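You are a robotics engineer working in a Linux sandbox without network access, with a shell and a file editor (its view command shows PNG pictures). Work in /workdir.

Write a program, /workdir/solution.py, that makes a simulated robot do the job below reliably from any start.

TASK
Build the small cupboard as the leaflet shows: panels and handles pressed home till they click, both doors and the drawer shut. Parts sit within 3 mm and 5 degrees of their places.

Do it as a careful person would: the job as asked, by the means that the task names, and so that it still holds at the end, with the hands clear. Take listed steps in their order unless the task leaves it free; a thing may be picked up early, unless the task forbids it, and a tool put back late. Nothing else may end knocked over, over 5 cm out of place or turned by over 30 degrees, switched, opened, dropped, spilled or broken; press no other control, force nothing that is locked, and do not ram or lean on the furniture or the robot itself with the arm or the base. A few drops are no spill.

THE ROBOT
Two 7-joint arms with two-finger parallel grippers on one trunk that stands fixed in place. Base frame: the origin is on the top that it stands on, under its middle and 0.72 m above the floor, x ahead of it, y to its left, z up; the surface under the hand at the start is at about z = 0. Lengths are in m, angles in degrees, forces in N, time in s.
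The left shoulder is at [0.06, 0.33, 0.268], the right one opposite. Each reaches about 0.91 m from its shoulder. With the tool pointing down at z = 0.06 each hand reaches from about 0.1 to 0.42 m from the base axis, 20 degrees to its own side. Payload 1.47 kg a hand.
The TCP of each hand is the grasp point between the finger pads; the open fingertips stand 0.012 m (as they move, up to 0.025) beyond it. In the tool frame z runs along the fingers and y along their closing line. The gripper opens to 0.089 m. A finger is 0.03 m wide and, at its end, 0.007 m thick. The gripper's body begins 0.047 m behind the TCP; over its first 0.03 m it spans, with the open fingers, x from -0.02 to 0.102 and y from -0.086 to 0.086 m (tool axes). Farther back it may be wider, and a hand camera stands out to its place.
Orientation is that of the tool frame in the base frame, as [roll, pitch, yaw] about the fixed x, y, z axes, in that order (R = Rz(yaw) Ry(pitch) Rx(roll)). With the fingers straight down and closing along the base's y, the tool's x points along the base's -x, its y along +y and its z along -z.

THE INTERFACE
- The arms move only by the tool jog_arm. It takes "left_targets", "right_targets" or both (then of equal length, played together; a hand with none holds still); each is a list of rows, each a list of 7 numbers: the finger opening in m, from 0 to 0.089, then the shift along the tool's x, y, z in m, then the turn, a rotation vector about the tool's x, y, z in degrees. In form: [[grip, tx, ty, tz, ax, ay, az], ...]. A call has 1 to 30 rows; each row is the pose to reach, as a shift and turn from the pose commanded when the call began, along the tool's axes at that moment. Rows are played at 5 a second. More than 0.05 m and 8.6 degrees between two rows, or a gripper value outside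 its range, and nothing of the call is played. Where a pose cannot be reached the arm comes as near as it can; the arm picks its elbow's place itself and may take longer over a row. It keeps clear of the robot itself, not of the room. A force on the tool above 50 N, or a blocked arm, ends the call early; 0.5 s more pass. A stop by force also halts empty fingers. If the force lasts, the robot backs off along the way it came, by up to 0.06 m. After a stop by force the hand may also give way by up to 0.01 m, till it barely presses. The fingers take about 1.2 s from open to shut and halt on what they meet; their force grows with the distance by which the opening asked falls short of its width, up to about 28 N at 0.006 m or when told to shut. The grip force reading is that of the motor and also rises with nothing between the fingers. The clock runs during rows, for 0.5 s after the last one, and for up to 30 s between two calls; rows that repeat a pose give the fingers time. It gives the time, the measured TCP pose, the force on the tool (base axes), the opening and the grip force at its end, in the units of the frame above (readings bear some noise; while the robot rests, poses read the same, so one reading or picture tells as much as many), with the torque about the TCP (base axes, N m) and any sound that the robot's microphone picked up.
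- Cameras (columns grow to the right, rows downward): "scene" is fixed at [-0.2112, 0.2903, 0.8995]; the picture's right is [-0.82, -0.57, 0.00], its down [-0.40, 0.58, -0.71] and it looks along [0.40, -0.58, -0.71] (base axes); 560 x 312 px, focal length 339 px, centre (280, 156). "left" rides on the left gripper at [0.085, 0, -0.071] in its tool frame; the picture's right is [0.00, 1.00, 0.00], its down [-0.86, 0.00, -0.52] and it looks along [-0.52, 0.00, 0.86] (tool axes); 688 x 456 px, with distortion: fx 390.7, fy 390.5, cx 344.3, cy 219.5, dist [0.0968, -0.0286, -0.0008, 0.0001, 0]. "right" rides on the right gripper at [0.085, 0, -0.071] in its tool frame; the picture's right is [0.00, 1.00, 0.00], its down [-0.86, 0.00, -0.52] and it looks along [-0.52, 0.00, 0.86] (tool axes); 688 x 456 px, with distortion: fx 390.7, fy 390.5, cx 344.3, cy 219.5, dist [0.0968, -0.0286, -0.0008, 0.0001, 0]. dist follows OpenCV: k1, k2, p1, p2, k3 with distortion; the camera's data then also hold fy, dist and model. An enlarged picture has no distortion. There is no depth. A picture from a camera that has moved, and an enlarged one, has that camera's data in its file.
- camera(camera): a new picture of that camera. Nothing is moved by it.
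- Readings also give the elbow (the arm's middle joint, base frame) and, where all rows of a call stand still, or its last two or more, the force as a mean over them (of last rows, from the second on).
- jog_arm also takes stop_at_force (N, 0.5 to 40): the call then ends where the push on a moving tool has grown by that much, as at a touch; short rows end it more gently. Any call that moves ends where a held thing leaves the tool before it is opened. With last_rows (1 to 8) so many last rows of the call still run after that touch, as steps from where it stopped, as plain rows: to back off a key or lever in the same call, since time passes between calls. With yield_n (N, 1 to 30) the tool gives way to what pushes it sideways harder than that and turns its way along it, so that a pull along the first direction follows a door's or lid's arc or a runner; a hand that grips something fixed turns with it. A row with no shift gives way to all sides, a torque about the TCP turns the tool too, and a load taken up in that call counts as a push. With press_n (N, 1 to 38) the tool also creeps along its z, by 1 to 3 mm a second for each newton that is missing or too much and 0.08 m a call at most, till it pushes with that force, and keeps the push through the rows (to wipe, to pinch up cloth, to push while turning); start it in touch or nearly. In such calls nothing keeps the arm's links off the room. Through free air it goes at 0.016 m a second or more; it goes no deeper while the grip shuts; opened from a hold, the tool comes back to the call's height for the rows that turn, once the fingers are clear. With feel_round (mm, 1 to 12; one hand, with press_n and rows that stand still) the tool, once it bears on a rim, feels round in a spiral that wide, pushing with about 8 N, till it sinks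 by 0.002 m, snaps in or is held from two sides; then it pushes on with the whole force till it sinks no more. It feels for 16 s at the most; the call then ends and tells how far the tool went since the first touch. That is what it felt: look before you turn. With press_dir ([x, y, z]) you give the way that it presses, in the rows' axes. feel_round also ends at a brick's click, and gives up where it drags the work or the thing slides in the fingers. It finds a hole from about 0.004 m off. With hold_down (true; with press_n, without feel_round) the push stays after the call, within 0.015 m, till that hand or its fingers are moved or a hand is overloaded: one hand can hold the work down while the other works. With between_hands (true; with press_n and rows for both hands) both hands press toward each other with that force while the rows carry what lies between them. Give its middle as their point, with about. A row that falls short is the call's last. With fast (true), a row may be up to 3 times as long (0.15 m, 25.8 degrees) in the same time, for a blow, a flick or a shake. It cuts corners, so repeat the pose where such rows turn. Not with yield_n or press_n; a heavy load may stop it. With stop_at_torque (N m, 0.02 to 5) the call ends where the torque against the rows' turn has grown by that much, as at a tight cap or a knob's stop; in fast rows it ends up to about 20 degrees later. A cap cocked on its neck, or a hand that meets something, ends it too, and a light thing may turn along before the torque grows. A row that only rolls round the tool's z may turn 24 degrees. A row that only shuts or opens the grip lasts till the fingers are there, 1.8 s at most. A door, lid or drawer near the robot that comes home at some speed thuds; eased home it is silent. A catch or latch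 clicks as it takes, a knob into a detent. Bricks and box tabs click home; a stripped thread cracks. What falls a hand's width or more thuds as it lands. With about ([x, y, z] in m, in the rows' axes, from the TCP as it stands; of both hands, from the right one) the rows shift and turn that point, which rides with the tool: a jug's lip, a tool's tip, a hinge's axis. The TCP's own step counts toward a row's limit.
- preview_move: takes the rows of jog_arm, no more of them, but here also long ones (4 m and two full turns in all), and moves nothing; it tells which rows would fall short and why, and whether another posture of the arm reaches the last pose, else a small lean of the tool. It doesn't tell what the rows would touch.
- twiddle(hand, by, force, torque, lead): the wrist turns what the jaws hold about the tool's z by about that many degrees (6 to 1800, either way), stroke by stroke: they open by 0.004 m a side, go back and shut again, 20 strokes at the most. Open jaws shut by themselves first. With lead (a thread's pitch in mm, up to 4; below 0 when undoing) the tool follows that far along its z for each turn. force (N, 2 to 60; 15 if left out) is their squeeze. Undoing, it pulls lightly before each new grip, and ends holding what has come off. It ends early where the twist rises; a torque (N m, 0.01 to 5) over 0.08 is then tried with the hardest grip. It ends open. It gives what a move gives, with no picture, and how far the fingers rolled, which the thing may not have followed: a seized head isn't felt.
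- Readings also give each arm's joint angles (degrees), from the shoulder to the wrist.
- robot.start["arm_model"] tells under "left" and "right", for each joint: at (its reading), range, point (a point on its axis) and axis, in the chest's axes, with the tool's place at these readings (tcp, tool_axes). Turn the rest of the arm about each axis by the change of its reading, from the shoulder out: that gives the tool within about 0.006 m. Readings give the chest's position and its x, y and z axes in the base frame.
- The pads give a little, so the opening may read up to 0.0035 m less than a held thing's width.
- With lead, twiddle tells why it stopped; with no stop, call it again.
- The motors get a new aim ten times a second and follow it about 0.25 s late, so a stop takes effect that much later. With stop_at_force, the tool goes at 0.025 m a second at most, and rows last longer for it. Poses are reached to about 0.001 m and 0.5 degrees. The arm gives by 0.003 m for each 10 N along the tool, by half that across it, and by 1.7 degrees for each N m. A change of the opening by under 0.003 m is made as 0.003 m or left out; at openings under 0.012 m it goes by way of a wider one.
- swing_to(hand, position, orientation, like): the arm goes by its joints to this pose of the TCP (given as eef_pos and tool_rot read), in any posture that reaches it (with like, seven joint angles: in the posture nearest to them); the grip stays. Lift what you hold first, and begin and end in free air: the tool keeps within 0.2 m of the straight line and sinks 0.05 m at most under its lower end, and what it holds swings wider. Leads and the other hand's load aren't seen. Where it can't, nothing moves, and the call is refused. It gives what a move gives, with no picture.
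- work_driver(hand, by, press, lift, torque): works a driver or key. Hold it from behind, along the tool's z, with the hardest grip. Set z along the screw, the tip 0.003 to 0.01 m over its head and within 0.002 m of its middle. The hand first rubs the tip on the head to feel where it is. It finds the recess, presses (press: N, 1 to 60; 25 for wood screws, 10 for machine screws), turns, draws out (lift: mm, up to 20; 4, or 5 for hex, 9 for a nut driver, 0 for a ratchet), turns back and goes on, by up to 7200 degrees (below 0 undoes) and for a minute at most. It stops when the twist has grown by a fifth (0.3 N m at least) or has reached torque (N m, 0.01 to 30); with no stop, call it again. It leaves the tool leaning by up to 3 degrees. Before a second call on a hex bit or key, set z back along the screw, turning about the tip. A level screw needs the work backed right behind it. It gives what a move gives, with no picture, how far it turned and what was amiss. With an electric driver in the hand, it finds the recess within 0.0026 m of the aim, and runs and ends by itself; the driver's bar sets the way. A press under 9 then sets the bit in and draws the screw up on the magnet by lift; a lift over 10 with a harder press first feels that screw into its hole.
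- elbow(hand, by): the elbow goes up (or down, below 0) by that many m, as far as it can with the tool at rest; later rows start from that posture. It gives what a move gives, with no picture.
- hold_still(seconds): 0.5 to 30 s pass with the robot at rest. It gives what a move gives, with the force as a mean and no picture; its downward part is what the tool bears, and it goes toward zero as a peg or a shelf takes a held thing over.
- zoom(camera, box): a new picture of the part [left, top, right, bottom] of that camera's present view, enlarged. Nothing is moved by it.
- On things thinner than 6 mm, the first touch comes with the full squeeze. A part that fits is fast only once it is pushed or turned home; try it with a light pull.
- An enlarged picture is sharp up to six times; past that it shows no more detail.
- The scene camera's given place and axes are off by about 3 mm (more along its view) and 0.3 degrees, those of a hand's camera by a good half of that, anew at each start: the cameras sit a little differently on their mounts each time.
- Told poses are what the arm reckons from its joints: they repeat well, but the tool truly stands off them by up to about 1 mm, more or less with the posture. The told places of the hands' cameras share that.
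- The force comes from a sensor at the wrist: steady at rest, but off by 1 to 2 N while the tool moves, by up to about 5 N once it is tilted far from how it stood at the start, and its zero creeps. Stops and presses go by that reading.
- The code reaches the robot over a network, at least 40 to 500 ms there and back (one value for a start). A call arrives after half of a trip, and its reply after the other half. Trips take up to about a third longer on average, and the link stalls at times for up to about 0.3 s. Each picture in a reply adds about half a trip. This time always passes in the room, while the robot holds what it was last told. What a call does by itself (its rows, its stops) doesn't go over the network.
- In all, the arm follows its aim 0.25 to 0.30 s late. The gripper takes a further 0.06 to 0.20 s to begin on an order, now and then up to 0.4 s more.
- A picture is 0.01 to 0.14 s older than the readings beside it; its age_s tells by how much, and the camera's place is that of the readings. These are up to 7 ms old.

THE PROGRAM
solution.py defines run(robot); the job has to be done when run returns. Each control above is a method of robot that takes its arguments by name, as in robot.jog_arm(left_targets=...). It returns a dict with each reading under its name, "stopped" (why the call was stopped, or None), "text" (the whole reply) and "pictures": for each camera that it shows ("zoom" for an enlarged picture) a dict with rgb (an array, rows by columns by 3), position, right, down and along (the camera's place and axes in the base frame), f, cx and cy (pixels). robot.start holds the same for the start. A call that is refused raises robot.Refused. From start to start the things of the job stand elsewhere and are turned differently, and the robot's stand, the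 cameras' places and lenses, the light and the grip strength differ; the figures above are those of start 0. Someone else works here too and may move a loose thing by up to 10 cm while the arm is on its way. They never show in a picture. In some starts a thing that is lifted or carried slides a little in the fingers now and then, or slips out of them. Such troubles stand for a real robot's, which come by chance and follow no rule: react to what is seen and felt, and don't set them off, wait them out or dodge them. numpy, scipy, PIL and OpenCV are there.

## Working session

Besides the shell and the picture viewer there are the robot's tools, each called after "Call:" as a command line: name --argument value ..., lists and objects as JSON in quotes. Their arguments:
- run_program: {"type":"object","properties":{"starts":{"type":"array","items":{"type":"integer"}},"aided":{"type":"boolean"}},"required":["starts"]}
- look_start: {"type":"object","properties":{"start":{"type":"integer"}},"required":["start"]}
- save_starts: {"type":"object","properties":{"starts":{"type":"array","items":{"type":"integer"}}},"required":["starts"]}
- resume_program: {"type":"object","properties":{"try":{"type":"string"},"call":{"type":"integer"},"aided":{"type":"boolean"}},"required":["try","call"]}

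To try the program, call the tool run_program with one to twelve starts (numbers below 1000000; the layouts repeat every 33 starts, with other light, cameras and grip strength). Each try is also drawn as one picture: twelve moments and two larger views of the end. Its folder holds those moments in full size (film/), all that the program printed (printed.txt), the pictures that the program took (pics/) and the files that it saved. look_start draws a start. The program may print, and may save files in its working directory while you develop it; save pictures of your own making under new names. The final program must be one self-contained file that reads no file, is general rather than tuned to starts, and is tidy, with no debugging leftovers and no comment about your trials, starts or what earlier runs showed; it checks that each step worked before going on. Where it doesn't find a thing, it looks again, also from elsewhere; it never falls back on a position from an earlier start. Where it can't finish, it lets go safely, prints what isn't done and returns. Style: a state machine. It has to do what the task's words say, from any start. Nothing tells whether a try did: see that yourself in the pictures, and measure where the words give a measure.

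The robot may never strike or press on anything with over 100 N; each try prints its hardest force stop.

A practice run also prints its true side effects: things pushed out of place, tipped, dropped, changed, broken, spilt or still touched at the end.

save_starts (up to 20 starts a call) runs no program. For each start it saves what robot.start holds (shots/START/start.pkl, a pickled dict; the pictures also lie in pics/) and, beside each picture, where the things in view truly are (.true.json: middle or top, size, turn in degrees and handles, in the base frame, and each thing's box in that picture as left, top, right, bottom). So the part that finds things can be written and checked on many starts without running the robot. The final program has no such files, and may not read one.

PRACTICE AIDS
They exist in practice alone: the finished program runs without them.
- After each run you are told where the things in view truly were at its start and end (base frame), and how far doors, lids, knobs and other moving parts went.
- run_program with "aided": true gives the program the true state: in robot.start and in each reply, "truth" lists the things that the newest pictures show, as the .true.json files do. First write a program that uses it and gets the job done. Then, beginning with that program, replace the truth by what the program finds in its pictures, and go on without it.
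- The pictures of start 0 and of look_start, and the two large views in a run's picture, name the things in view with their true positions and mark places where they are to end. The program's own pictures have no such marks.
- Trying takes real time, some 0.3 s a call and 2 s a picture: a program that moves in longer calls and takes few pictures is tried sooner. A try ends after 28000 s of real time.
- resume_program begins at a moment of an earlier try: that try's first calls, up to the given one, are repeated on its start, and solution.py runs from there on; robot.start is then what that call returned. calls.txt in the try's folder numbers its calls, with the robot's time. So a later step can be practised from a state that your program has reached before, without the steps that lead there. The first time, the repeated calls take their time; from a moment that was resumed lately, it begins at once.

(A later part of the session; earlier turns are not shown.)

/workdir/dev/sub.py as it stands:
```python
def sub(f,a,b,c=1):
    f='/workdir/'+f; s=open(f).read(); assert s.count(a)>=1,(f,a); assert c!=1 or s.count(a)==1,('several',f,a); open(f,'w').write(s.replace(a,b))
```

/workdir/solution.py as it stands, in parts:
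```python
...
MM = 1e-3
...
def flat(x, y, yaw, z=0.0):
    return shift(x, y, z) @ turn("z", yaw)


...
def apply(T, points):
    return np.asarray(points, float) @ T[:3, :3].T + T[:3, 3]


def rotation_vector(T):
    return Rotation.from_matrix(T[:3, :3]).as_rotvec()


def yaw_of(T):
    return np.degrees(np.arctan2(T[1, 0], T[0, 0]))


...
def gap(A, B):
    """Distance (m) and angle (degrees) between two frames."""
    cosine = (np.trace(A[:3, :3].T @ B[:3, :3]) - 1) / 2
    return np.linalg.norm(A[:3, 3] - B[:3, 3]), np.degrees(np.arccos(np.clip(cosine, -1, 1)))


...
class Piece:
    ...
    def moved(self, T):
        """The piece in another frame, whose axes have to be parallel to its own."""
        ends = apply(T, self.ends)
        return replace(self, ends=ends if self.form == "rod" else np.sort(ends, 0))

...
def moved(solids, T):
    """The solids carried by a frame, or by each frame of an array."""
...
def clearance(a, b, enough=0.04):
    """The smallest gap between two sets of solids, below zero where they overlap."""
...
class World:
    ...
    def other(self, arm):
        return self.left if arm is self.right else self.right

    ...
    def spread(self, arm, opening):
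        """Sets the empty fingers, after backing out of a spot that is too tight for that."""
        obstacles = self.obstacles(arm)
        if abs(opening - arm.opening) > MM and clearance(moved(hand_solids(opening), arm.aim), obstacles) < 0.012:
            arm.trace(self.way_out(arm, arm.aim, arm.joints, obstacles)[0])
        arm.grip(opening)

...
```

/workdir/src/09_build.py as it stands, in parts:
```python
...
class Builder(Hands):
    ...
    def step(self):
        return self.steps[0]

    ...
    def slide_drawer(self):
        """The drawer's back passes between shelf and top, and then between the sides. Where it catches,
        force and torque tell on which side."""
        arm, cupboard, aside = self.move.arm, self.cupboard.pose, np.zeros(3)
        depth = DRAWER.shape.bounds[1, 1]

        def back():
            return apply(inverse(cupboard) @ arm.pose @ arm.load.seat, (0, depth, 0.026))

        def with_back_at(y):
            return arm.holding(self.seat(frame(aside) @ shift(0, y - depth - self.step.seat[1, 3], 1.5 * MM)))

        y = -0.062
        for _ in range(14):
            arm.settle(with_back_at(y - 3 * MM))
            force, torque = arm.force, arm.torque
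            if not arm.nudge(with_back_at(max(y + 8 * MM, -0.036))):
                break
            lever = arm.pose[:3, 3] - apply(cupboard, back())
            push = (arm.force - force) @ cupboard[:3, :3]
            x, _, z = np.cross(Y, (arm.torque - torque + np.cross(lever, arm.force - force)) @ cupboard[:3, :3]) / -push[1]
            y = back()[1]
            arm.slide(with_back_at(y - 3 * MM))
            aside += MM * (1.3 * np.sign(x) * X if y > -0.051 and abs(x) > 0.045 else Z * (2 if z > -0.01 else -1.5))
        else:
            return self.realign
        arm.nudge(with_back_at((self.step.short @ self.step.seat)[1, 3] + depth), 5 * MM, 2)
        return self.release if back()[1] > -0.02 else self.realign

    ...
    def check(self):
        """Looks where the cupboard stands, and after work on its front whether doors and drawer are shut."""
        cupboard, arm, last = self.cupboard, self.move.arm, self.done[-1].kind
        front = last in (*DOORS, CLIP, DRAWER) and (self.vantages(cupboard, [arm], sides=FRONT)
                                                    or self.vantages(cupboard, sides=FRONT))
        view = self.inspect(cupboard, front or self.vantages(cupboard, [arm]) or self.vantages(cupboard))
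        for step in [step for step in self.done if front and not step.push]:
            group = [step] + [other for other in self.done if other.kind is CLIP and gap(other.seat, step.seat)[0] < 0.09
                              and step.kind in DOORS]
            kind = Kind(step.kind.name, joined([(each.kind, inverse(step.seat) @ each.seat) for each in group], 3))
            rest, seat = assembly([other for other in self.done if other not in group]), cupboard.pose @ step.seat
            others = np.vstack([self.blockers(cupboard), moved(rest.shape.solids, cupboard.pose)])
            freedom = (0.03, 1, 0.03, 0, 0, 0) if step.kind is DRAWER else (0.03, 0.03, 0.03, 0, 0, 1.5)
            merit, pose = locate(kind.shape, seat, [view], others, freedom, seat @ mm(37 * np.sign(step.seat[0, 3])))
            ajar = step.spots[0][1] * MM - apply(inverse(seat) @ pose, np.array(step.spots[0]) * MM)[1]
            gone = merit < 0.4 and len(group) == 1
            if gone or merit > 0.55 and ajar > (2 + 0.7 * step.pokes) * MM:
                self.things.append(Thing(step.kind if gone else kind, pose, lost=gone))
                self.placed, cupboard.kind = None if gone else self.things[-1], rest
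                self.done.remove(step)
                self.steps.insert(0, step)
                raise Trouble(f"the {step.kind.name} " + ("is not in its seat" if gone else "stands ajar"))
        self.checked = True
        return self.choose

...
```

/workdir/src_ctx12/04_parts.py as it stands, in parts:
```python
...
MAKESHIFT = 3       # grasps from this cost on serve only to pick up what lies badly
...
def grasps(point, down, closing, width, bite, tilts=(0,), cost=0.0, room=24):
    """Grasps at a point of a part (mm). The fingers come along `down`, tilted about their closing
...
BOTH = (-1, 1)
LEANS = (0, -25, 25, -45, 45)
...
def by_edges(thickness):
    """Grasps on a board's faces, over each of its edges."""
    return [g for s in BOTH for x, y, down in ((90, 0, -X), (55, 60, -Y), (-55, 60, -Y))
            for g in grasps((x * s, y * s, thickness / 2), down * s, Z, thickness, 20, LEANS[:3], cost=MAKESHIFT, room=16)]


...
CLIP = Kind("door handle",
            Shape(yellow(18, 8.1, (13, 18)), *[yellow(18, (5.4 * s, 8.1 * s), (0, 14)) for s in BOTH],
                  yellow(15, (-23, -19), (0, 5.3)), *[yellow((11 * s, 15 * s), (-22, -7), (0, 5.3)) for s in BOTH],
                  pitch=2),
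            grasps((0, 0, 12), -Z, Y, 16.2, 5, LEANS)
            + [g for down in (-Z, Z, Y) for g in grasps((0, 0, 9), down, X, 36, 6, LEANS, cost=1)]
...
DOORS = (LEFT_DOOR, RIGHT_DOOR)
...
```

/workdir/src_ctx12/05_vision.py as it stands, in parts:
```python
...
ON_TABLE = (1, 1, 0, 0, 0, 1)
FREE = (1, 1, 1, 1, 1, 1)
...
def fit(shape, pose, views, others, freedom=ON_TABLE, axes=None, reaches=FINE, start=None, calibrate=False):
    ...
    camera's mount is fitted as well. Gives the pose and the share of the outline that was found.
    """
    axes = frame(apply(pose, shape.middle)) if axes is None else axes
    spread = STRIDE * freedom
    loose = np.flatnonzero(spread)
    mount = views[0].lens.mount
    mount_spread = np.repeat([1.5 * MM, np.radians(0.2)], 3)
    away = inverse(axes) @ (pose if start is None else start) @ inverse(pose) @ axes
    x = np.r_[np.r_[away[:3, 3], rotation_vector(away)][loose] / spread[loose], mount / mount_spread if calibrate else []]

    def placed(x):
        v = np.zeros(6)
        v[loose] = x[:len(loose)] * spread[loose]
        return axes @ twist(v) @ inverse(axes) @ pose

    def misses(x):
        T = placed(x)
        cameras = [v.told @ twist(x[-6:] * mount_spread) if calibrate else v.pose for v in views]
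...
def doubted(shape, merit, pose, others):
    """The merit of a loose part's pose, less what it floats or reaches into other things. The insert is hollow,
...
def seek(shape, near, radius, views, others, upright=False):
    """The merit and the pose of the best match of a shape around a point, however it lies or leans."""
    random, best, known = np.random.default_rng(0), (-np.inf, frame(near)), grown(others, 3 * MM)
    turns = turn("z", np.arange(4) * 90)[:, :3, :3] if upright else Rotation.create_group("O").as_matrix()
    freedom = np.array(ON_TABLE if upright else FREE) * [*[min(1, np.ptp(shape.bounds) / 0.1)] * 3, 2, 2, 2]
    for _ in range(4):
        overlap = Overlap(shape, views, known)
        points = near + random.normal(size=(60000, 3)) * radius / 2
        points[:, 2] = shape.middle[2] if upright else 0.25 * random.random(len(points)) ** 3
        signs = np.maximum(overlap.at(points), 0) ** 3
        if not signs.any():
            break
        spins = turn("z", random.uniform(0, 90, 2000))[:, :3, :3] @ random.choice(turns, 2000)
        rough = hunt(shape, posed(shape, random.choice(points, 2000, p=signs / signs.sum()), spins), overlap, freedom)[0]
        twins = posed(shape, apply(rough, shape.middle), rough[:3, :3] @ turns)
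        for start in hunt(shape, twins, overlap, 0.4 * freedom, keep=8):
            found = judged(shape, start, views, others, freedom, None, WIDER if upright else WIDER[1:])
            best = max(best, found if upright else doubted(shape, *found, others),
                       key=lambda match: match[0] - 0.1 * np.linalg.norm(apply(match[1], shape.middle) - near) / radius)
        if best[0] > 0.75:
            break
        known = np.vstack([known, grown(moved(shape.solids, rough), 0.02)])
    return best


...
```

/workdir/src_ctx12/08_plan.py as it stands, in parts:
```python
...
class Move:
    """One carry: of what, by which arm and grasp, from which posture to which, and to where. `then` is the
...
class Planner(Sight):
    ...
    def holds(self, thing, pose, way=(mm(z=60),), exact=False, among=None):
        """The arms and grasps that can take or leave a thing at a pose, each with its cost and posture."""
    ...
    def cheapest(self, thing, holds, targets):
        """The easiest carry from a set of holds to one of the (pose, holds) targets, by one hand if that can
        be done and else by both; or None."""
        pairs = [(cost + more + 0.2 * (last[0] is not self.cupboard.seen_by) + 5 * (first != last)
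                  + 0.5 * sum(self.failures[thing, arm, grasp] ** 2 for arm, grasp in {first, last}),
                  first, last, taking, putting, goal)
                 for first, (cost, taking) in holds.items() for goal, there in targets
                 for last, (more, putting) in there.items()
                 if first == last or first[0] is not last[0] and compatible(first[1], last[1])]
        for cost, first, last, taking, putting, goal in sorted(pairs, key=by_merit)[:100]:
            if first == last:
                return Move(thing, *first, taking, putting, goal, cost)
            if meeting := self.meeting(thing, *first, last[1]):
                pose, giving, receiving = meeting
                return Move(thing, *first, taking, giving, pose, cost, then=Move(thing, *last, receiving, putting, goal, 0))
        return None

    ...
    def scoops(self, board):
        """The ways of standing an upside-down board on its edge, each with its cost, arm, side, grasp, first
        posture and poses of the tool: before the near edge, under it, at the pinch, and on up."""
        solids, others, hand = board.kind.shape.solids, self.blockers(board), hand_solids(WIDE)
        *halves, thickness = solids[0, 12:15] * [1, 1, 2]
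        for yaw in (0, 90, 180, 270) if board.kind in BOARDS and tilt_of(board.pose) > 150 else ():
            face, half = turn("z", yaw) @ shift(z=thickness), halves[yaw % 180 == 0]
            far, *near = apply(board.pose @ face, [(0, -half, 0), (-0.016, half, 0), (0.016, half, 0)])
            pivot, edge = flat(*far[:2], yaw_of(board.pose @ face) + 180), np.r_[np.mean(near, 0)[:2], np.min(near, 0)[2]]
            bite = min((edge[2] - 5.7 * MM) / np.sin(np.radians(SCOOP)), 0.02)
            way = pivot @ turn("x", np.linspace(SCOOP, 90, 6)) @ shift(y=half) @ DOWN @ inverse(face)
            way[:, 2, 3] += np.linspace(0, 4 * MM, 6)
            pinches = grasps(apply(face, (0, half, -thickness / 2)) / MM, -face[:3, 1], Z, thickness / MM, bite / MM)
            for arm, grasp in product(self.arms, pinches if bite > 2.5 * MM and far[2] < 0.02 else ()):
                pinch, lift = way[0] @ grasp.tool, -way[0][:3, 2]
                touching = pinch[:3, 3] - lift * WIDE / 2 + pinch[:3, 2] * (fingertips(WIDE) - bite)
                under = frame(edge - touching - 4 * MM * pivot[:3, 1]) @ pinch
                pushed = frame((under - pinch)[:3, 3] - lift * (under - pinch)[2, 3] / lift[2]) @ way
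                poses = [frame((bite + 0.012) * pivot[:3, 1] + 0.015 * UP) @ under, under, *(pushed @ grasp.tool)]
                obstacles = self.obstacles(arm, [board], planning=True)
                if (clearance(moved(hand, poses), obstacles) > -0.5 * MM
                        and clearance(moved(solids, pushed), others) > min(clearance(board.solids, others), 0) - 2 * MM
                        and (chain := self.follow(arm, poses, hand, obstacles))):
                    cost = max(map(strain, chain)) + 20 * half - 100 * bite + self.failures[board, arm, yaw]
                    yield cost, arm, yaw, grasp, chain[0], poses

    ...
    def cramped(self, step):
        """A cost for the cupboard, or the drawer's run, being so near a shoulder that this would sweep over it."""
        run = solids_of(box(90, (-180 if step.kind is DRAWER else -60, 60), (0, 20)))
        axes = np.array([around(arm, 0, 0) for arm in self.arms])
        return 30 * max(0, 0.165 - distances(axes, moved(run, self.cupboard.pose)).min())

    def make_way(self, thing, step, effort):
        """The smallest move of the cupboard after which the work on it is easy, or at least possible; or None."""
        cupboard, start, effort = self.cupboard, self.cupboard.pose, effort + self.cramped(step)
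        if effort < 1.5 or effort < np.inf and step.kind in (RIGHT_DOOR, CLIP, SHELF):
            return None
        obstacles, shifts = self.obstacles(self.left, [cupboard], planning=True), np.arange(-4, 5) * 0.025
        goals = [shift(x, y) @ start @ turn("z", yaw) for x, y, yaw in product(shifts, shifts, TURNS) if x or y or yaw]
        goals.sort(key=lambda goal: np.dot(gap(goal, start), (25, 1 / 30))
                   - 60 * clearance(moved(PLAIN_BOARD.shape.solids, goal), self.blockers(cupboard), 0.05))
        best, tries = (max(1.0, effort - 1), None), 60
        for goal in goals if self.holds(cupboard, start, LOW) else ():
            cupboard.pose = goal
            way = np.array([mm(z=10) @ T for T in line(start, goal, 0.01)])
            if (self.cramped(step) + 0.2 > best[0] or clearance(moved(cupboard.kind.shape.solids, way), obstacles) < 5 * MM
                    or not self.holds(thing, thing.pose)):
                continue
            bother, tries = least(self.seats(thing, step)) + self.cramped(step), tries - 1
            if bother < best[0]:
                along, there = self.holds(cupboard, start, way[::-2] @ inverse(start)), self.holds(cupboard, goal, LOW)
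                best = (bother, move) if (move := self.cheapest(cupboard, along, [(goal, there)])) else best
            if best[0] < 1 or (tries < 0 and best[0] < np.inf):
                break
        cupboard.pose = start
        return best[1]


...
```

```bash
cd /workdir; cat > /tmp/e.py <<'EOF'
exec(open('/workdir/dev/sub.py').read())
sub('src/04_parts.py','''    return [g for s in BOTH for x, y, down in ((90, 0, -X), (55, 60, -Y), (-55, 60, -Y))
            for g in grasps((x * s, y * s, thickness / 2), down * s, Z, thickness, 20, LEANS[:3], cost=MAKESHIFT, room=16)]''',
'''    return [g for s in BOTH for x, y, down in ((90, 0, -X), (55, 60, -Y), (-55, 60, -Y))
            for g in grasps((x * s, y * s, thickness / 2), down * s, Z, thickness, 20, LEANS[:3], MAKESHIFT, 16)]''')
sub('src/05_vision.py','''    x = np.r_[np.r_[away[:3, 3], rotation_vector(away)][loose] / spread[loose], mount / mount_spread if calibrate else []]
''','''    x = np.r_[away[:3, 3], rotation_vector(away)][loose] / spread[loose]
    x = np.r_[x, mount / mount_spread] if calibrate else x
''')
sub('src/05_vision.py','''            best = max(best, found if upright else doubted(shape, *found, others),
                       key=lambda match: match[0] - 0.1 * np.linalg.norm(apply(match[1], shape.middle) - near) / radius)
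''','''            best = max(best, found if upright else doubted(shape, *found, others), key=promise)
''')
sub('src/05_vision.py','''    freedom = np.array(ON_TABLE if upright else FREE) * [*[min(1, np.ptp(shape.bounds) / 0.1)] * 3, 2, 2, 2]
''','''    freedom = np.array(ON_TABLE if upright else FREE) * [*[min(1, np.ptp(shape.bounds) / 0.1)] * 3, 2, 2, 2]

    def promise(match):
        return match[0] - 0.1 * np.linalg.norm(apply(match[1], shape.middle) - near) / radius

''')
sub('src/08_plan.py','''                return Move(thing, *first, taking, giving, pose, cost, then=Move(thing, *last, receiving, putting, goal, 0))
''','''                rest = Move(thing, *last, receiving, putting, goal, 0)
                return Move(thing, *first, taking, giving, pose, cost, then=rest)
''')
sub('src/08_plan.py','''            pivot, edge = flat(*far[:2], yaw_of(board.pose @ face) + 180), np.r_[np.mean(near, 0)[:2], np.min(near, 0)[2]]
''','''            pivot = flat(*far[:2], yaw_of(board.pose @ face) + 180)
            edge = np.r_[np.mean(near, 0)[:2], np.min(near, 0)[2]]
''')
sub('src/08_plan.py','''            if (self.cramped(step) + 0.2 > best[0] or clearance(moved(cupboard.kind.shape.solids, way), obstacles) < 5 * MM
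                    or not self.holds(thing, thing.pose)):''','''            if (self.cramped(step) + 0.2 > best[0]
                    or clearance(moved(cupboard.kind.shape.solids, way), obstacles) < 5 * MM
                    or not self.holds(thing, thing.pose)):''')
sub('src/09_build.py','''            x, _, z = np.cross(Y, (arm.torque - torque + np.cross(lever, arm.force - force)) @ cupboard[:3, :3]) / -push[1]
''','''            moment = (arm.torque - torque + np.cross(lever, arm.force - force)) @ cupboard[:3, :3]
            x, _, z = np.cross(Y, moment) / -push[1]
''')
sub('src/09_build.py','''            group = [step] + [other for other in self.done if other.kind is CLIP and gap(other.seat, step.seat)[0] < 0.09
                              and step.kind in DOORS]
''','''            group = [step] + [other for other in self.done if step.kind in DOORS and other.kind is CLIP
                              and gap(other.seat, step.seat)[0] < 0.09]
''')
EOF
python /tmp/e.py; awk 'length>120{print FILENAME": "FNR": "length}' src/*.py; dev/mk.sh; python dev/faults.py 11 3 1 330 333 335 338 340 342 345 347 349 352 355 358 >> solution.py; tail -1 solution.py | cut -c1-600; OMP_NUM_THREADS=1 python -W ignore dev/dry.py 5 | cut -c1-150
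```

```text
src/05_vision.py: 354: 121
2720 solution.py
FAULTS={330: {2: ('drop', 0.46, 0.15, 0), 12: ('drop', 0.71, 0.15, -17), 6: ('drop', 0.27, 0.15, 23), 9: ('slide', 1.0, 11.9, 1.9)}, 333: {10: ('drop', 0.89, 0.15, -29), 1: ('drop', 0.55, 0.15, -17), 9: ('drop', 0.22, 0.15, 31), 6: ('slide', -0.4, 1.6, 1.0)}, 335: {0: ('drop', 0.92, 0.15, 15), 13: ('drop', 0.44, 0.15, -38), 2: ('drop', 0.29, 0.15, 39), 9: ('slide', -0.2, 14.1, -2.7)}, 338: {0: ('drop', 0.3, 0.15, -38), 11: ('drop', 0.86, 0.15, -2), 4: ('drop', 0.26, 0.15, 19), 8: ('slide', -1.8, 6.2, 0.6)}, 340: {10: ('drop', 0.57, 0.15, 28), 13: ('drop', 0.33, 0.15, -14), 1: ('drop', 0.37, 0.
 5 L L L L L L20>L10 L L R R R8 R R>R R F4(45,19) z0.43 t97| left 0 calls 433 t930 views 51 vias 9 slow 0.3 cpu 48
```

```bash
cd /workdir; sed -n 354p src/05_vision.py
```

```text
        rough = hunt(shape, posed(shape, random.choice(points, 2000, p=signs / signs.sum()), spins), overlap, freedom)[0]
```

Call:
run_program --starts '[330,333,335,338,340,342,345,347,349,352,355,358]' --aided true

```text
start 330: the program ran to its end; ended at 2018 s after 931 calls; force stops 0; side effects: mc handle0 on the floor; picture: runs/038_start330/film.png
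truly, at the start (base frame, m): small cupboard plinth middle [0.321, -0.312, 0.014], turned 137.0 degrees; left small pink door middle [0.322, 0.063, 0.065], turned -95.0 degrees; right small pink door middle [0.311, -0.061, 0.065], turned -95.0 degrees; small drawer middle [0.573, -0.733, 0.027], turned -27.0 degrees; tall back panel middle [0.426, -0.008, 0.066], turned -95.0 degrees; tall side panel middle [0.376, 0.058, 0.066], turned 175.0 degrees; tall side panel middle [0.366, -0.065, 0.066], turned 175.0 degrees; door handle middle [0.156, -0.801, 0.009], turned 47.0 degrees; door handle middle [0.317, -0.759, 0.009], turned 101.0 degrees; small cupboard shelf middle [0.134, -0.575, 0.015], turned 70.0 degrees; low back panel middle [0.262, 0.005, 0.044], turned -95.0 degrees; small cupboard top middle [0.423, -0.525, 0.016], turned -90.0 degrees; carrying handle middle [0.402, -0.697, 0.008], turned -72.0 degrees; packing insert middle [0.316, 0.001, 0.014], turned -95.0 degrees; small cupboard leaflet middle [0.607, -0.374, 0.133], turned -89.0 degrees
truly, at the end (base frame, m): small cupboard plinth middle [0.319, -0.308, 0.014], turned 137.0 degrees; left small pink door middle [0.386, -0.299, 0.071], turned 137.0 degrees; right small pink door middle [0.324, -0.24, 0.071], turned 137.0 degrees; small drawer middle [0.573, -0.733, 0.027], turned -27.0 degrees; tall back panel middle [0.284, -0.346, 0.072], turned 137.0 degrees; tall side panel middle [0.259, -0.252, 0.072], turned 137.0 degrees; tall side panel middle [0.379, -0.364, 0.072], turned 137.0 degrees; door handle middle [0.113, -1.412, -0.711], turned 172.0 degrees; door handle middle [0.379, -0.282, 0.112], turned 137.0 degrees; small cupboard shelf middle [0.134, -0.575, 0.015], turned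 70.0 degrees; low back panel middle [0.262, 0.005, 0.044], turned -95.0 degrees; small cupboard top middle [0.423, -0.525, 0.016], turned -90.0 degrees; carrying handle middle [0.402, -0.697, 0.008], turned -72.0 degrees
in 6 troubles 10 Not done: door handle, shelf, low back, low side, low side, top, carrying handle, drawer calls 931 clock 2017 real 3572 cpu 407 views 159

start 333: the program ran to its end; ended at 700 s after 273 calls; force stops 0; side effects: none; picture: runs/038_start333/film.png
truly, at the start (base frame, m): small cupboard plinth middle [0.232, -0.326, 0.014], turned 163.0 degrees; left small pink door middle [0.228, -0.026, 0.065], turned -90.0 degrees; right small pink door middle [0.229, -0.15, 0.065], turned -90.0 degrees; small drawer middle [0.501, -0.671, 0.027], turned -19.0 degrees; tall back panel middle [0.338, -0.087, 0.066], turned -90.0 degrees; tall side panel middle [0.283, -0.026, 0.066], turned -180.0 degrees; tall side panel middle [0.284, -0.15, 0.066], turned -180.0 degrees; door handle middle [0.486, -0.454, 0.009], turned 118.0 degrees; door handle middle [0.323, -0.491, 0.009], turned -81.0 degrees; small cupboard shelf middle [0.101, -0.553, 0.015], turned -13.0 degrees; low back panel middle [0.173, -0.088, 0.044], turned -90.0 degrees; low side panel middle [0.118, -0.026, 0.044], turned -180.0 degrees; low side panel middle [0.119, -0.15, 0.044], turned -180.0 degrees; small cupboard top middle [0.464, -0.296, 0.016], turned 68.0 degrees; carrying handle middle [0.276, -0.718, 0.008], turned 39.0 degrees; small cupboard leaflet middle [0.662, -0.3, 0.133], turned -90.0 degrees
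truly, at the end (base frame, m): small cupboard plinth middle [0.273, -0.371, 0.014], turned -136.0 degrees; left small pink door middle [0.228, -0.026, 0.065], turned -90.0 degrees; right small pink door middle [0.229, -0.15, 0.065], turned -90.0 degrees; small drawer middle [0.501, -0.671, 0.027], turned -19.0 degrees; tall back panel middle [0.31, -0.408, 0.072], turned -136.0 degrees; tall side panel middle [0.283, -0.026, 0.066], turned -180.0 degrees; tall side panel middle [0.342, -0.265, 0.02], turned -136.0 degrees; door handle middle [0.486, -0.454, 0.009], turned 118.0 degrees; door handle middle [0.323, -0.491, 0.009], turned -81.0 degrees; small cupboard shelf middle [0.101, -0.553, 0.015], turned -13.0 degrees; low back panel middle [0.173, -0.088, 0.044], turned -90.0 degrees; low side panel middle [0.118, -0.026, 0.044], turned -180.0 degrees; low side panel middle [0.119, -0.15, 0.044], turned -180.0 degrees; small cupboard top middle [0.47, -0.291, 0.016], turned 66.0 degrees; carrying handle middle [0.276, -0.718, 0.008], turned 39.0 degrees
in 1 troubles 9 Not done: tall side, tall side, left door, right door, door handle, door handle, shelf, lo calls 273 clock 700 real 1359 cpu 173 views 71

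start 335: the program ran to its end; ended at 2409 s after 1147 calls; force stops 0; side effects: mc side low0 was dropped, not set down; mc back low was dropped, not set down; mc drawer was dropped, not set down; picture: runs/038_start335/film.png
truly, at the start (base frame, m): small cupboard plinth middle [0.249, -0.073, 0.014], turned -69.0 degrees; left small pink door middle [0.293, 0.246, 0.065], turned -90.0 degrees; right small pink door middle [0.292, 0.122, 0.065], turned -90.0 degrees; small drawer middle [0.367, -0.533, 0.027], turned 114.0 degrees; tall back panel middle [0.402, 0.183, 0.066], turned -90.0 degrees; tall side panel middle [0.348, 0.246, 0.066], turned 180.0 degrees; tall side panel middle [0.347, 0.122, 0.066], turned 180.0 degrees; door handle middle [0.149, -0.227, 0.009], turned 21.0 degrees; door handle middle [0.199, -0.358, 0.009], turned 20.0 degrees; small cupboard shelf middle [0.438, -0.067, 0.015], turned -92.0 degrees; low back panel middle [0.237, 0.185, 0.044], turned -90.0 degrees; low side panel middle [0.183, 0.247, 0.044], turned 180.0 degrees; low side panel middle [0.182, 0.123, 0.044], turned 180.0 degrees; small cupboard top middle [0.408, -0.301, 0.016], turned -113.0 degrees; carrying handle middle [0.194, -0.506, 0.008], turned 74.0 degrees; small cupboard leaflet middle [0.669, 0.059, 0.133], turned -89.0 degrees
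truly, at the end (base frame, m): small cupboard plinth middle [0.258, -0.064, 0.014], turned -78.0 degrees; left small pink door middle [0.197, -0.034, 0.071], turned -78.0 degrees; right small pink door middle [0.215, -0.118, 0.071], turned -77.0 degrees; small drawer middle [0.243, -0.068, 0.17], turned -78.0 degrees; tall back panel middle [0.309, -0.053, 0.072], turned 102.0 degrees; tall side panel middle [0.24, 0.016, 0.072], turned -78.0 degrees; door handle middle [0.193, -0.052, 0.112], turned -78.0 degrees; door handle middle [0.204, -0.103, 0.112], turned -77.0 degrees; small cupboard shelf middle [0.258, -0.064, 0.137], turned -78.0 degrees; small cupboard top middle [0.258, -0.064, 0.214], turned -78.0 degrees; carrying handle middle [0.258, -0.064, 0.243], turned -78.0 degrees
in 14 troubles 7 The cupboard is built. calls 1147 clock 2409 real 4469 cpu 240 views 112

start 338: the program ran to its end; ended at 2489 s after 1078 calls; force stops 0; side effects: none; picture: runs/038_start338/film.png
truly, at the start (base frame, m): small cupboard plinth middle [0.312, -0.056, 0.014], turned -30.0 degrees; left small pink door middle [0.31, 0.268, 0.065], turned -85.0 degrees; right small pink door middle [0.322, 0.144, 0.065], turned -85.0 degrees; small drawer middle [0.528, -0.548, 0.027], turned 165.0 degrees; tall back panel middle [0.425, 0.216, 0.066], turned -85.0 degrees; tall side panel middle [0.365, 0.273, 0.066], turned -175.0 degrees; tall side panel middle [0.376, 0.149, 0.066], turned -175.0 degrees; door handle middle [0.21, -0.509, 0.009], turned -116.0 degrees; small cupboard shelf middle [0.309, -0.291, 0.015], turned -100.0 degrees; low back panel middle [0.261, 0.201, 0.044], turned -85.0 degrees; low side panel middle [0.201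, 0.257, 0.044], turned -175.0 degrees; low side panel middle [0.212, 0.134, 0.044], turned -175.0 degrees; small cupboard top middle [0.477, -0.286, 0.016], turned -80.0 degrees; carrying handle middle [0.044, -0.492, 0.008], turned 163.0 degrees; packing insert middle [0.316, 0.206, 0.014], turned -85.0 degrees; small cupboard leaflet middle [0.665, -0.09, 0.133], turned -91.0 degrees
truly, at the end (base frame, m): small cupboard plinth middle [0.309, -0.052, 0.014], turned -33.0 degrees; left small pink door middle [0.244, -0.072, 0.071], turned -33.0 degrees; right small pink door middle [0.316, -0.119, 0.071], turned -34.0 degrees; small drawer middle [0.528, -0.548, 0.027], turned 165.0 degrees; tall back panel middle [0.338, -0.008, 0.072], turned -34.0 degrees; tall side panel middle [0.378, -0.097, 0.072], turned 147.0 degrees; tall side panel middle [0.241, -0.007, 0.072], turned 147.0 degrees; small cupboard shelf middle [0.309, -0.052, 0.137], turned -34.0 degrees; low back panel middle [0.338, -0.008, 0.171], turned 146.0 degrees; low side panel middle [0.378, -0.097, 0.171], turned 147.0 degrees; low side panel middle [0.241, -0.006, 0.171], turned 146.0 degrees; small cupboard top middle [0.283, -0.153, 0.09], turned -123.0 degrees; carrying handle middle [0.044, -0.492, 0.008], turned 163.0 degrees
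in 11 troubles 17 Not done: top, carrying handle, drawer calls 1078 clock 2488 real 4300 cpu 446 views 213

start 340: the program ran to its end; ended at 1510 s after 700 calls; force stops 0; side effects: none; picture: runs/038_start340/film.png
truly, at the start (base frame, m): small cupboard plinth middle [0.218, -0.187, 0.014], turned 52.0 degrees; left small pink door middle [0.332, 0.162, 0.065], turned -111.0 degrees; right small pink door middle [0.288, 0.046, 0.065], turned -111.0 degrees; small drawer middle [0.577, -0.606, 0.027], turned -159.0 degrees; tall back panel middle [0.412, 0.065, 0.066], turned -111.0 degrees; tall side panel middle [0.383, 0.143, 0.066], turned 159.0 degrees; tall side panel middle [0.339, 0.027, 0.066], turned 159.0 degrees; door handle middle [0.462, -0.462, 0.009], turned -120.0 degrees; door handle middle [0.448, -0.37, 0.009], turned -62.0 degrees; small cupboard shelf middle [0.242, -0.427, 0.015], turned 27.0 degrees; low back panel middle [0.258, 0.124, 0.044], turned -111.0 degrees; low side panel middle [0.229, 0.201, 0.044], turned 159.0 degrees; low side panel middle [0.185, 0.085, 0.044], turned 159.0 degrees; small cupboard top middle [0.431, -0.212, 0.016], turned 85.0 degrees; carrying handle middle [0.135, -0.628, 0.008], turned 44.0 degrees; packing insert middle [0.31, 0.104, 0.014], turned -111.0 degrees
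truly, at the end (base frame, m): small cupboard plinth middle [0.239, -0.185, 0.014], turned 97.0 degrees; left small pink door middle [0.296, -0.221, 0.071], turned 97.0 degrees; right small pink door middle [0.285, -0.136, 0.071], turned 97.0 degrees; small drawer middle [0.253, -0.182, 0.17], turned 97.0 degrees; tall back panel middle [0.187, -0.192, 0.072], turned -83.0 degrees; tall side panel middle [0.228, -0.104, 0.072], turned -83.0 degrees; tall side panel middle [0.249, -0.266, 0.072], turned -83.0 degrees; door handle middle [0.295, -0.152, 0.112], turned 97.0 degrees; door handle middle [0.301, -0.203, 0.112], turned 98.0 degrees; small cupboard shelf middle [0.239, -0.185, 0.137], turned 97.0 degrees; low back panel middle [0.187, -0.192, 0.171], turned -83.0 degrees; low side panel middle [0.249, -0.266, 0.171], turned 98.0 degrees; small cupboard top middle [0.239, -0.185, 0.214], turned 97.0 degrees; carrying handle middle [0.239, -0.185, 0.243], turned -83.0 degrees
in 14 troubles 4 The cupboard is built. calls 700 clock 1510 real 2865 cpu 177 views 80

start 342: the program ran to its end; ended at 1489 s after 748 calls; force stops 0; side effects: none; picture: runs/038_start342/film.png
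truly, at the start (base frame, m): small cupboard plinth middle [0.29, -0.087, 0.014], turned 177.0 degrees; left small pink door middle [0.373, 0.298, 0.065], turned -77.0 degrees; right small pink door middle [0.402, 0.177, 0.065], turned -77.0 degrees; small drawer middle [0.514, -0.501, 0.027], turned -112.0 degrees; tall back panel middle [0.495, 0.263, 0.066], turned -77.0 degrees; tall side panel middle [0.427, 0.31, 0.066], turned -167.0 degrees; tall side panel middle [0.455, 0.19, 0.066], turned -167.0 degrees; door handle middle [0.079, -0.444, 0.009], turned 45.0 degrees; door handle middle [0.209, -0.452, 0.009], turned 37.0 degrees; small cupboard shelf middle [0.224, -0.332, 0.015], turned 5.0 degrees; low back panel middle [0.334, 0.225, 0.044], turned -77.0 degrees; low side panel middle [0.295, 0.152, 0.044], turned -167.0 degrees; small cupboard top middle [0.44, -0.278, 0.016], turned -108.0 degrees; carrying handle middle [0.306, -0.545, 0.008], turned 83.0 degrees; packing insert middle [0.388, 0.237, 0.014], turned -77.0 degrees; small cupboard leaflet middle [0.665, -0.088, 0.133], turned -89.0 degrees
truly, at the end (base frame, m): small cupboard plinth middle [0.292, -0.089, 0.014], turned 178.0 degrees; left small pink door middle [0.337, -0.038, 0.071], turned 178.0 degrees; right small pink door middle [0.251, -0.035, 0.071], turned 178.0 degrees; small drawer middle [0.294, -0.074, 0.17], turned 178.0 degrees; tall back panel middle [0.29, -0.141, 0.072], turned -2.0 degrees; tall side panel middle [0.21, -0.087, 0.072], turned 178.0 degrees; tall side panel middle [0.374, -0.092, 0.072], turned 178.0 degrees; door handle middle [0.268, -0.028, 0.112], turned 178.0 degrees; door handle middle [0.32, -0.03, 0.112], turned 178.0 degrees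; small cupboard shelf middle [0.292, -0.089, 0.137], turned 178.0 degrees; low back panel middle [0.29, -0.141, 0.171], turned 178.0 degrees; low side panel middle [0.374, -0.092, 0.171], turned 178.0 degrees; small cupboard top middle [0.292, -0.089, 0.214], turned 178.0 degrees; carrying handle middle [0.292, -0.089, 0.243], turned 178.0 degrees
in 14 troubles 3 The cupboard is built. calls 744 clock 1488 real 2813 cpu 160 views 81

start 345: the program ran to its end; ended at 1730 s after 864 calls; force stops 0; side effects: mc back high was dropped, not set down; mc drawer was dropped, not set down; mc back low was dropped, not set down; picture: runs/038_start345/film.png
truly, at the start (base frame, m): small cupboard plinth middle [0.413, -0.278, 0.014], turned -1.0 degrees; left small pink door middle [0.272, 0.062, 0.065], turned -110.0 degrees; right small pink door middle [0.23, -0.055, 0.065], turned -110.0 degrees; small drawer middle [0.44, -0.767, 0.027], turned 176.0 degrees; tall back panel middle [0.355, -0.033, 0.066], turned -110.0 degrees; tall side panel middle [0.323, 0.043, 0.066], turned 160.0 degrees; tall side panel middle [0.282, -0.073, 0.066], turned 160.0 degrees; door handle middle [0.221, -0.266, 0.009], turned -54.0 degrees; door handle middle [0.152, -0.633, 0.009], turned 69.0 degrees; small cupboard shelf middle [0.212, -0.511, 0.015], turned -8.0 degrees; low back panel middle [0.199, 0.022, 0.044], turned -110.0 degrees; low side panel middle [0.168, 0.099, 0.044], turned 160.0 degrees; low side panel middle [0.127, -0.018, 0.044], turned 160.0 degrees; small cupboard top middle [0.425, -0.52, 0.016], turned 68.0 degrees; carrying handle middle [0.116, -0.783, 0.008], turned -106.0 degrees; packing insert middle [0.251, 0.003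, 0.014], turned -110.0 degrees
truly, at the end (base frame, m): small cupboard plinth middle [0.416, -0.278, 0.014], turned -2.0 degrees; left small pink door middle [0.372, -0.329, 0.071], turned -1.0 degrees; right small pink door middle [0.458, -0.331, 0.071], turned -2.0 degrees; small drawer middle [0.415, -0.293, 0.17], turned -2.0 degrees; tall back panel middle [0.417, -0.226, 0.072], turned 178.0 degrees; tall side panel middle [0.498, -0.28, 0.072], turned 178.0 degrees; tall side panel middle [0.334, -0.275, 0.072], turned 178.0 degrees; door handle middle [0.388, -0.337, 0.112], turned -1.0 degrees; door handle middle [0.441, -0.338, 0.112], turned -2.0 degrees; small cupboard shelf middle [0.416, -0.278, 0.137], turned -2.0 degrees; low back panel middle [0.418, -0.226, 0.171], turned -2.0 degrees; low side panel middle [0.334, -0.275, 0.171], turned 178.0 degrees; small cupboard top middle [0.416, -0.278, 0.214], turned -2.0 degrees; carrying handle middle [0.416, -0.278, 0.243], turned -1.0 degrees
in 15 troubles 5 The cupboard is built. calls 864 clock 1730 real 3367 cpu 208 views 89

start 347: the program ran to its end; ended at 1319 s after 715 calls; force stops 0; side effects: none; picture: runs/038_start347/film.png
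truly, at the start (base frame, m): small cupboard plinth middle [0.461, -0.142, 0.014], turned -80.0 degrees; left small pink door middle [0.225, 0.176, 0.065], turned -83.0 degrees; right small pink door middle [0.241, 0.053, 0.065], turned -83.0 degrees; small drawer middle [0.48, -0.617, 0.027], turned 159.0 degrees; tall back panel middle [0.342, 0.128, 0.066], turned -83.0 degrees; tall side panel middle [0.28, 0.182, 0.066], turned -173.0 degrees; tall side panel middle [0.295, 0.059, 0.066], turned -173.0 degrees; door handle middle [0.07, -0.487, 0.009], turned 144.0 degrees; door handle middle [0.179, -0.501, 0.009], turned -150.0 degrees; small cupboard shelf middle [0.244, -0.319, 0.015], turned -74.0 degrees; low back panel middle [0.179, 0.107, 0.044], turned -83.0 degrees; low side panel middle [0.116, 0.162, 0.044], turned -173.0 degrees; low side panel middle [0.132, 0.039, 0.044], turned -173.0 degrees; small cupboard top middle [0.435, -0.403, 0.016], turned -89.0 degrees; carrying handle middle [0.296, -0.487, 0.008], turned -89.0 degrees; small cupboard leaflet middle [0.664, -0.211, 0.133], turned -91.0 degrees
truly, at the end (base frame, m): small cupboard plinth middle [0.462, -0.141, 0.014], turned -80.0 degrees; left small pink door middle [0.401, -0.109, 0.071], turned -81.0 degrees; right small pink door middle [0.416, -0.193, 0.071], turned -79.0 degrees; small drawer middle [0.446, -0.143, 0.17], turned -80.0 degrees; tall side panel middle [0.476, -0.222, 0.072], turned 100.0 degrees; tall side panel middle [0.447, -0.061, 0.072], turned -80.0 degrees; door handle middle [0.406, -0.178, 0.112], turned -79.0 degrees; door handle middle [0.396, -0.127, 0.112], turned -80.0 degrees; small cupboard shelf middle [0.462, -0.141, 0.137], turned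 -80.0 degrees; low side panel middle [0.476, -0.222, 0.171], turned -80.0 degrees; low side panel middle [0.447, -0.061, 0.171], turned -80.0 degrees; small cupboard top middle [0.462, -0.141, 0.214], turned -80.0 degrees; carrying handle middle [0.462, -0.141, 0.243], turned -80.0 degrees
in 14 troubles 3 The cupboard is built. calls 715 clock 1319 real 2583 cpu 154 views 82

start 349: the program ran to its end; ended at 2034 s after 965 calls; force stops 0; side effects: none; picture: runs/038_start349/film.png
truly, at the start (base frame, m): left small pink door middle [0.242, 0.172, 0.065], turned -70.0 degrees; right small pink door middle [0.284, 0.055, 0.065], turned -70.0 degrees; small drawer middle [0.472, -0.598, 0.027], turned -10.0 degrees; tall back panel middle [0.366, 0.15, 0.066], turned -70.0 degrees; tall side panel middle [0.294, 0.19, 0.066], turned -160.0 degrees; tall side panel middle [0.335, 0.073, 0.066], turned -160.0 degrees; door handle middle [0.582, -0.44, 0.009], turned -152.0 degrees; door handle middle [0.497, -0.716, 0.009], turned 22.0 degrees; small cupboard shelf middle [0.194, -0.435, 0.015], turned -79.0 degrees; low back panel middle [0.211, 0.095, 0.044], turned -70.0 degrees; low side panel middle [0.138, 0.134, 0.044], turned -160.0 degrees; low side panel middle [0.18, 0.018, 0.044], turned -160.0 degrees; small cupboard top middle [0.416, -0.306, 0.016], turned -112.0 degrees; carrying handle middle [0.262, -0.635, 0.008], turned 138.0 degrees; packing insert middle [0.263, 0.113, 0.014], turned -70.0 degrees; small cupboard leaflet middle [0.667, -0.152, 0.133], turned -91.0 degrees
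truly, at the end (base frame, m): small cupboard plinth middle [0.251, -0.194, 0.014], turned -133.0 degrees; left small pink door middle [0.241, -0.127, 0.071], turned -132.0 degrees; right small pink door middle [0.182, -0.189, 0.071], turned -131.0 degrees; small drawer middle [0.239, -0.185, 0.17], turned -133.0 degrees; tall back panel middle [0.289, -0.229, 0.072], turned -133.0 degrees; tall side panel middle [0.195, -0.254, 0.072], turned -132.0 degrees; tall side panel middle [0.306, -0.134, 0.072], turned 47.0 degrees; door handle middle [0.224, -0.134, 0.112], turned -132.0 degrees; door handle middle [0.187, -0.172, 0.112], turned -131.0 degrees; small cupboard shelf middle [0.251, -0.194, 0.137], turned -133.0 degrees; low side panel middle [0.306, -0.134, 0.171], turned 48.0 degrees; small cupboard top middle [0.251, -0.194, 0.214], turned -133.0 degrees; carrying handle middle [0.251, -0.194, 0.243], turned -133.0 degrees
in 14 troubles 5 The cupboard is built. calls 964 clock 2034 real 3868 cpu 321 views 100

start 352: the program ran to its end; ended at 1651 s after 860 calls; force stops 0; side effects: none; picture: runs/038_start352/film.png
truly, at the start (base frame, m): small cupboard plinth middle [0.449, 0.076, 0.014], turned 91.0 degrees; left small pink door middle [0.289, 0.434, 0.065], turned -65.0 degrees; right small pink door middle [0.34, 0.321, 0.065], turned -65.0 degrees; small drawer middle [0.536, -0.379, 0.027], turned -127.0 degrees; tall back panel middle [0.415, 0.423, 0.066], turned -65.0 degrees; tall side panel middle [0.339, 0.457, 0.066], turned -155.0 degrees; tall side panel middle [0.39, 0.344, 0.066], turned -155.0 degrees; door handle middle [0.186, -0.43, 0.009], turned -24.0 degrees; door handle middle [0.373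, -0.495, 0.009], turned -108.0 degrees; small cupboard shelf middle [0.241, -0.043, 0.015], turned -98.0 degrees; low back panel middle [0.265, 0.355, 0.044], turned -65.0 degrees; low side panel middle [0.189, 0.388, 0.044], turned -155.0 degrees; low side panel middle [0.24, 0.275, 0.044], turned -155.0 degrees; small cupboard top middle [0.413, -0.141, 0.016], turned 102.0 degrees; carrying handle middle [0.271, -0.353, 0.008], turned 168.0 degrees; packing insert middle [0.315, 0.378, 0.014], turned -65.0 degrees
truly, at the end (base frame, m): small cupboard plinth middle [0.414, 0.103, 0.014], turned 92.0 degrees; left small pink door middle [0.469, 0.062, 0.071], turned 92.0 degrees; right small pink door middle [0.466, 0.148, 0.071], turned 92.0 degrees; small drawer middle [0.43, 0.103, 0.17], turned 92.0 degrees; tall back panel middle [0.363, 0.101, 0.072], turned -88.0 degrees; tall side panel middle [0.412, 0.185, 0.072], turned -88.0 degrees; tall side panel middle [0.417, 0.021, 0.072], turned -88.0 degrees; door handle middle [0.474, 0.131, 0.112], turned 92.0 degrees; door handle middle [0.476, 0.079, 0.112], turned 92.0 degrees; small cupboard shelf middle [0.414, 0.103, 0.137], turned 92.0 degrees; low back panel middle [0.363, 0.101, 0.171], turned -88.0 degrees; low side panel middle [0.417, 0.021, 0.171], turned -87.0 degrees; small cupboard top middle [0.414, 0.103, 0.214], turned 92.0 degrees; carrying handle middle [0.414, 0.103, 0.243], turned -88.0 degrees
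in 14 troubles 4 The cupboard is built. calls 858 clock 1651 real 3151 cpu 161 views 85

start 355: the program ran to its end; ended at 1411 s after 782 calls; force stops 0; side effects: none; picture: runs/038_start355/film.png
truly, at the start (base frame, m): small cupboard plinth middle [0.411, 0.093, 0.014], turned -161.0 degrees; left small pink door middle [0.376, 0.475, 0.065], turned -111.0 degrees; right small pink door middle [0.331, 0.36, 0.065], turned -111.0 degrees; small drawer middle [0.513, -0.317, 0.027], turned 172.0 degrees; tall back panel middle [0.456, 0.377, 0.066], turned -111.0 degrees; tall side panel middle [0.428, 0.455, 0.066], turned 159.0 degrees; tall side panel middle [0.382, 0.34, 0.066], turned 159.0 degrees; door handle middle [0.259, -0.431, 0.009], turned -8.0 degrees; door handle middle [0.231, -0.331, 0.009], turned 179.0 degrees; small cupboard shelf middle [0.273, -0.11, 0.015], turned -93.0 degrees; low back panel middle [0.303, 0.438, 0.044], turned -111.0 degrees; low side panel middle [0.274, 0.516, 0.044], turned 159.0 degrees; low side panel middle [0.229, 0.4, 0.044], turned 159.0 degrees; small cupboard top middle [0.45, -0.1, 0.016], turned 171.0 degrees; carrying handle middle [0.14, -0.137, 0.008], turned 77.0 degrees; packing insert middle [0.354, 0.418, 0.014], turned -111.0 degrees
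truly, at the end (base frame, m): small cupboard plinth middle [0.41, 0.096, 0.014], turned -161.0 degrees; left small pink door middle [0.433, 0.16, 0.071], turned -161.0 degrees; right small pink door middle [0.351, 0.132, 0.071], turned -160.0 degrees; small drawer middle [0.405, 0.11, 0.17], turned -161.0 degrees; tall back panel middle [0.427, 0.047, 0.072], turned -161.0 degrees; tall side panel middle [0.332, 0.069, 0.072], turned 20.0 degrees; tall side panel middle [0.487, 0.123, 0.072], turned -161.0 degrees; door handle middle [0.365, 0.145, 0.112], turned -160.0 degrees; door handle middle [0.415, 0.161, 0.112], turned -161.0 degrees; small cupboard shelf middle [0.41, 0.096, 0.137], turned -161.0 degrees; low side panel middle [0.332, 0.069, 0.171], turned 19.0 degrees; small cupboard top middle [0.41, 0.096, 0.214], turned -161.0 degrees; carrying handle middle [0.41, 0.096, 0.243], turned 19.0 degrees
in 14 troubles 3 The cupboard is built. calls 781 clock 1411 real 2695 cpu 156 views 80

start 358: the program ran to its end; ended at 848 s after 355 calls; force stops 0; side effects: none; picture: runs/038_start358/film.png
truly, at the start (base frame, m): small cupboard plinth middle [0.382, -0.036, 0.014], turned 8.0 degrees; left small pink door middle [0.299, 0.277, 0.065], turned -95.0 degrees; right small pink door middle [0.289, 0.154, 0.065], turned -95.0 degrees; small drawer middle [0.426, -0.479, 0.027], turned 87.0 degrees; tall back panel middle [0.403, 0.206, 0.066], turned -95.0 degrees; tall side panel middle [0.354, 0.273, 0.066], turned 175.0 degrees; tall side panel middle [0.343, 0.149, 0.066], turned 175.0 degrees; door handle middle [0.22, -0.067, 0.009], turned -167.0 degrees; door handle middle [0.141, -0.406, 0.009], turned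 134.0 degrees; small cupboard shelf middle [0.216, -0.21, 0.015], turned 15.0 degrees; low back panel middle [0.239, 0.22, 0.044], turned -95.0 degrees; low side panel middle [0.189, 0.287, 0.044], turned 175.0 degrees; low side panel middle [0.179, 0.163, 0.044], turned 175.0 degrees; small cupboard top middle [0.419, -0.263, 0.016], turned -94.0 degrees; carrying handle middle [0.275, -0.387, 0.008], turned 101.0 degrees; small cupboard leaflet middle [0.651, 0.076, 0.133], turned -95.0 degrees
truly, at the end (base frame, m): small cupboard plinth middle [0.381, -0.038, 0.014], turned 8.0 degrees; left small pink door middle [0.395, 0.071, 0.019], turned -77.0 degrees; small drawer middle [0.426, -0.479, 0.027], turned 87.0 degrees; tall back panel middle [0.373, 0.013, 0.072], turned -171.0 degrees; tall side panel middle [0.462, -0.026, 0.072], turned -171.0 degrees; tall side panel middle [0.3, -0.05, 0.072], turned 8.0 degrees; door handle middle [0.22, -0.067, 0.009], turned -167.0 degrees; door handle middle [0.141, -0.406, 0.009], turned 134.0 degrees; small cupboard shelf middle [0.216, -0.21, 0.015], turned 15.0 degrees; low side panel middle [0.189, 0.287, 0.044], turned 175.0 degrees; small cupboard top middle [0.419, -0.263, 0.016], turned -94.0 degrees; carrying handle middle [0.275, -0.387, 0.008], turned 101.0 degrees
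in 3 troubles 8 Not done: left door, right door, door handle, door handle, shelf, low back, low side, low  calls 355 clock 848 real 1616 cpu 148 views 72
```

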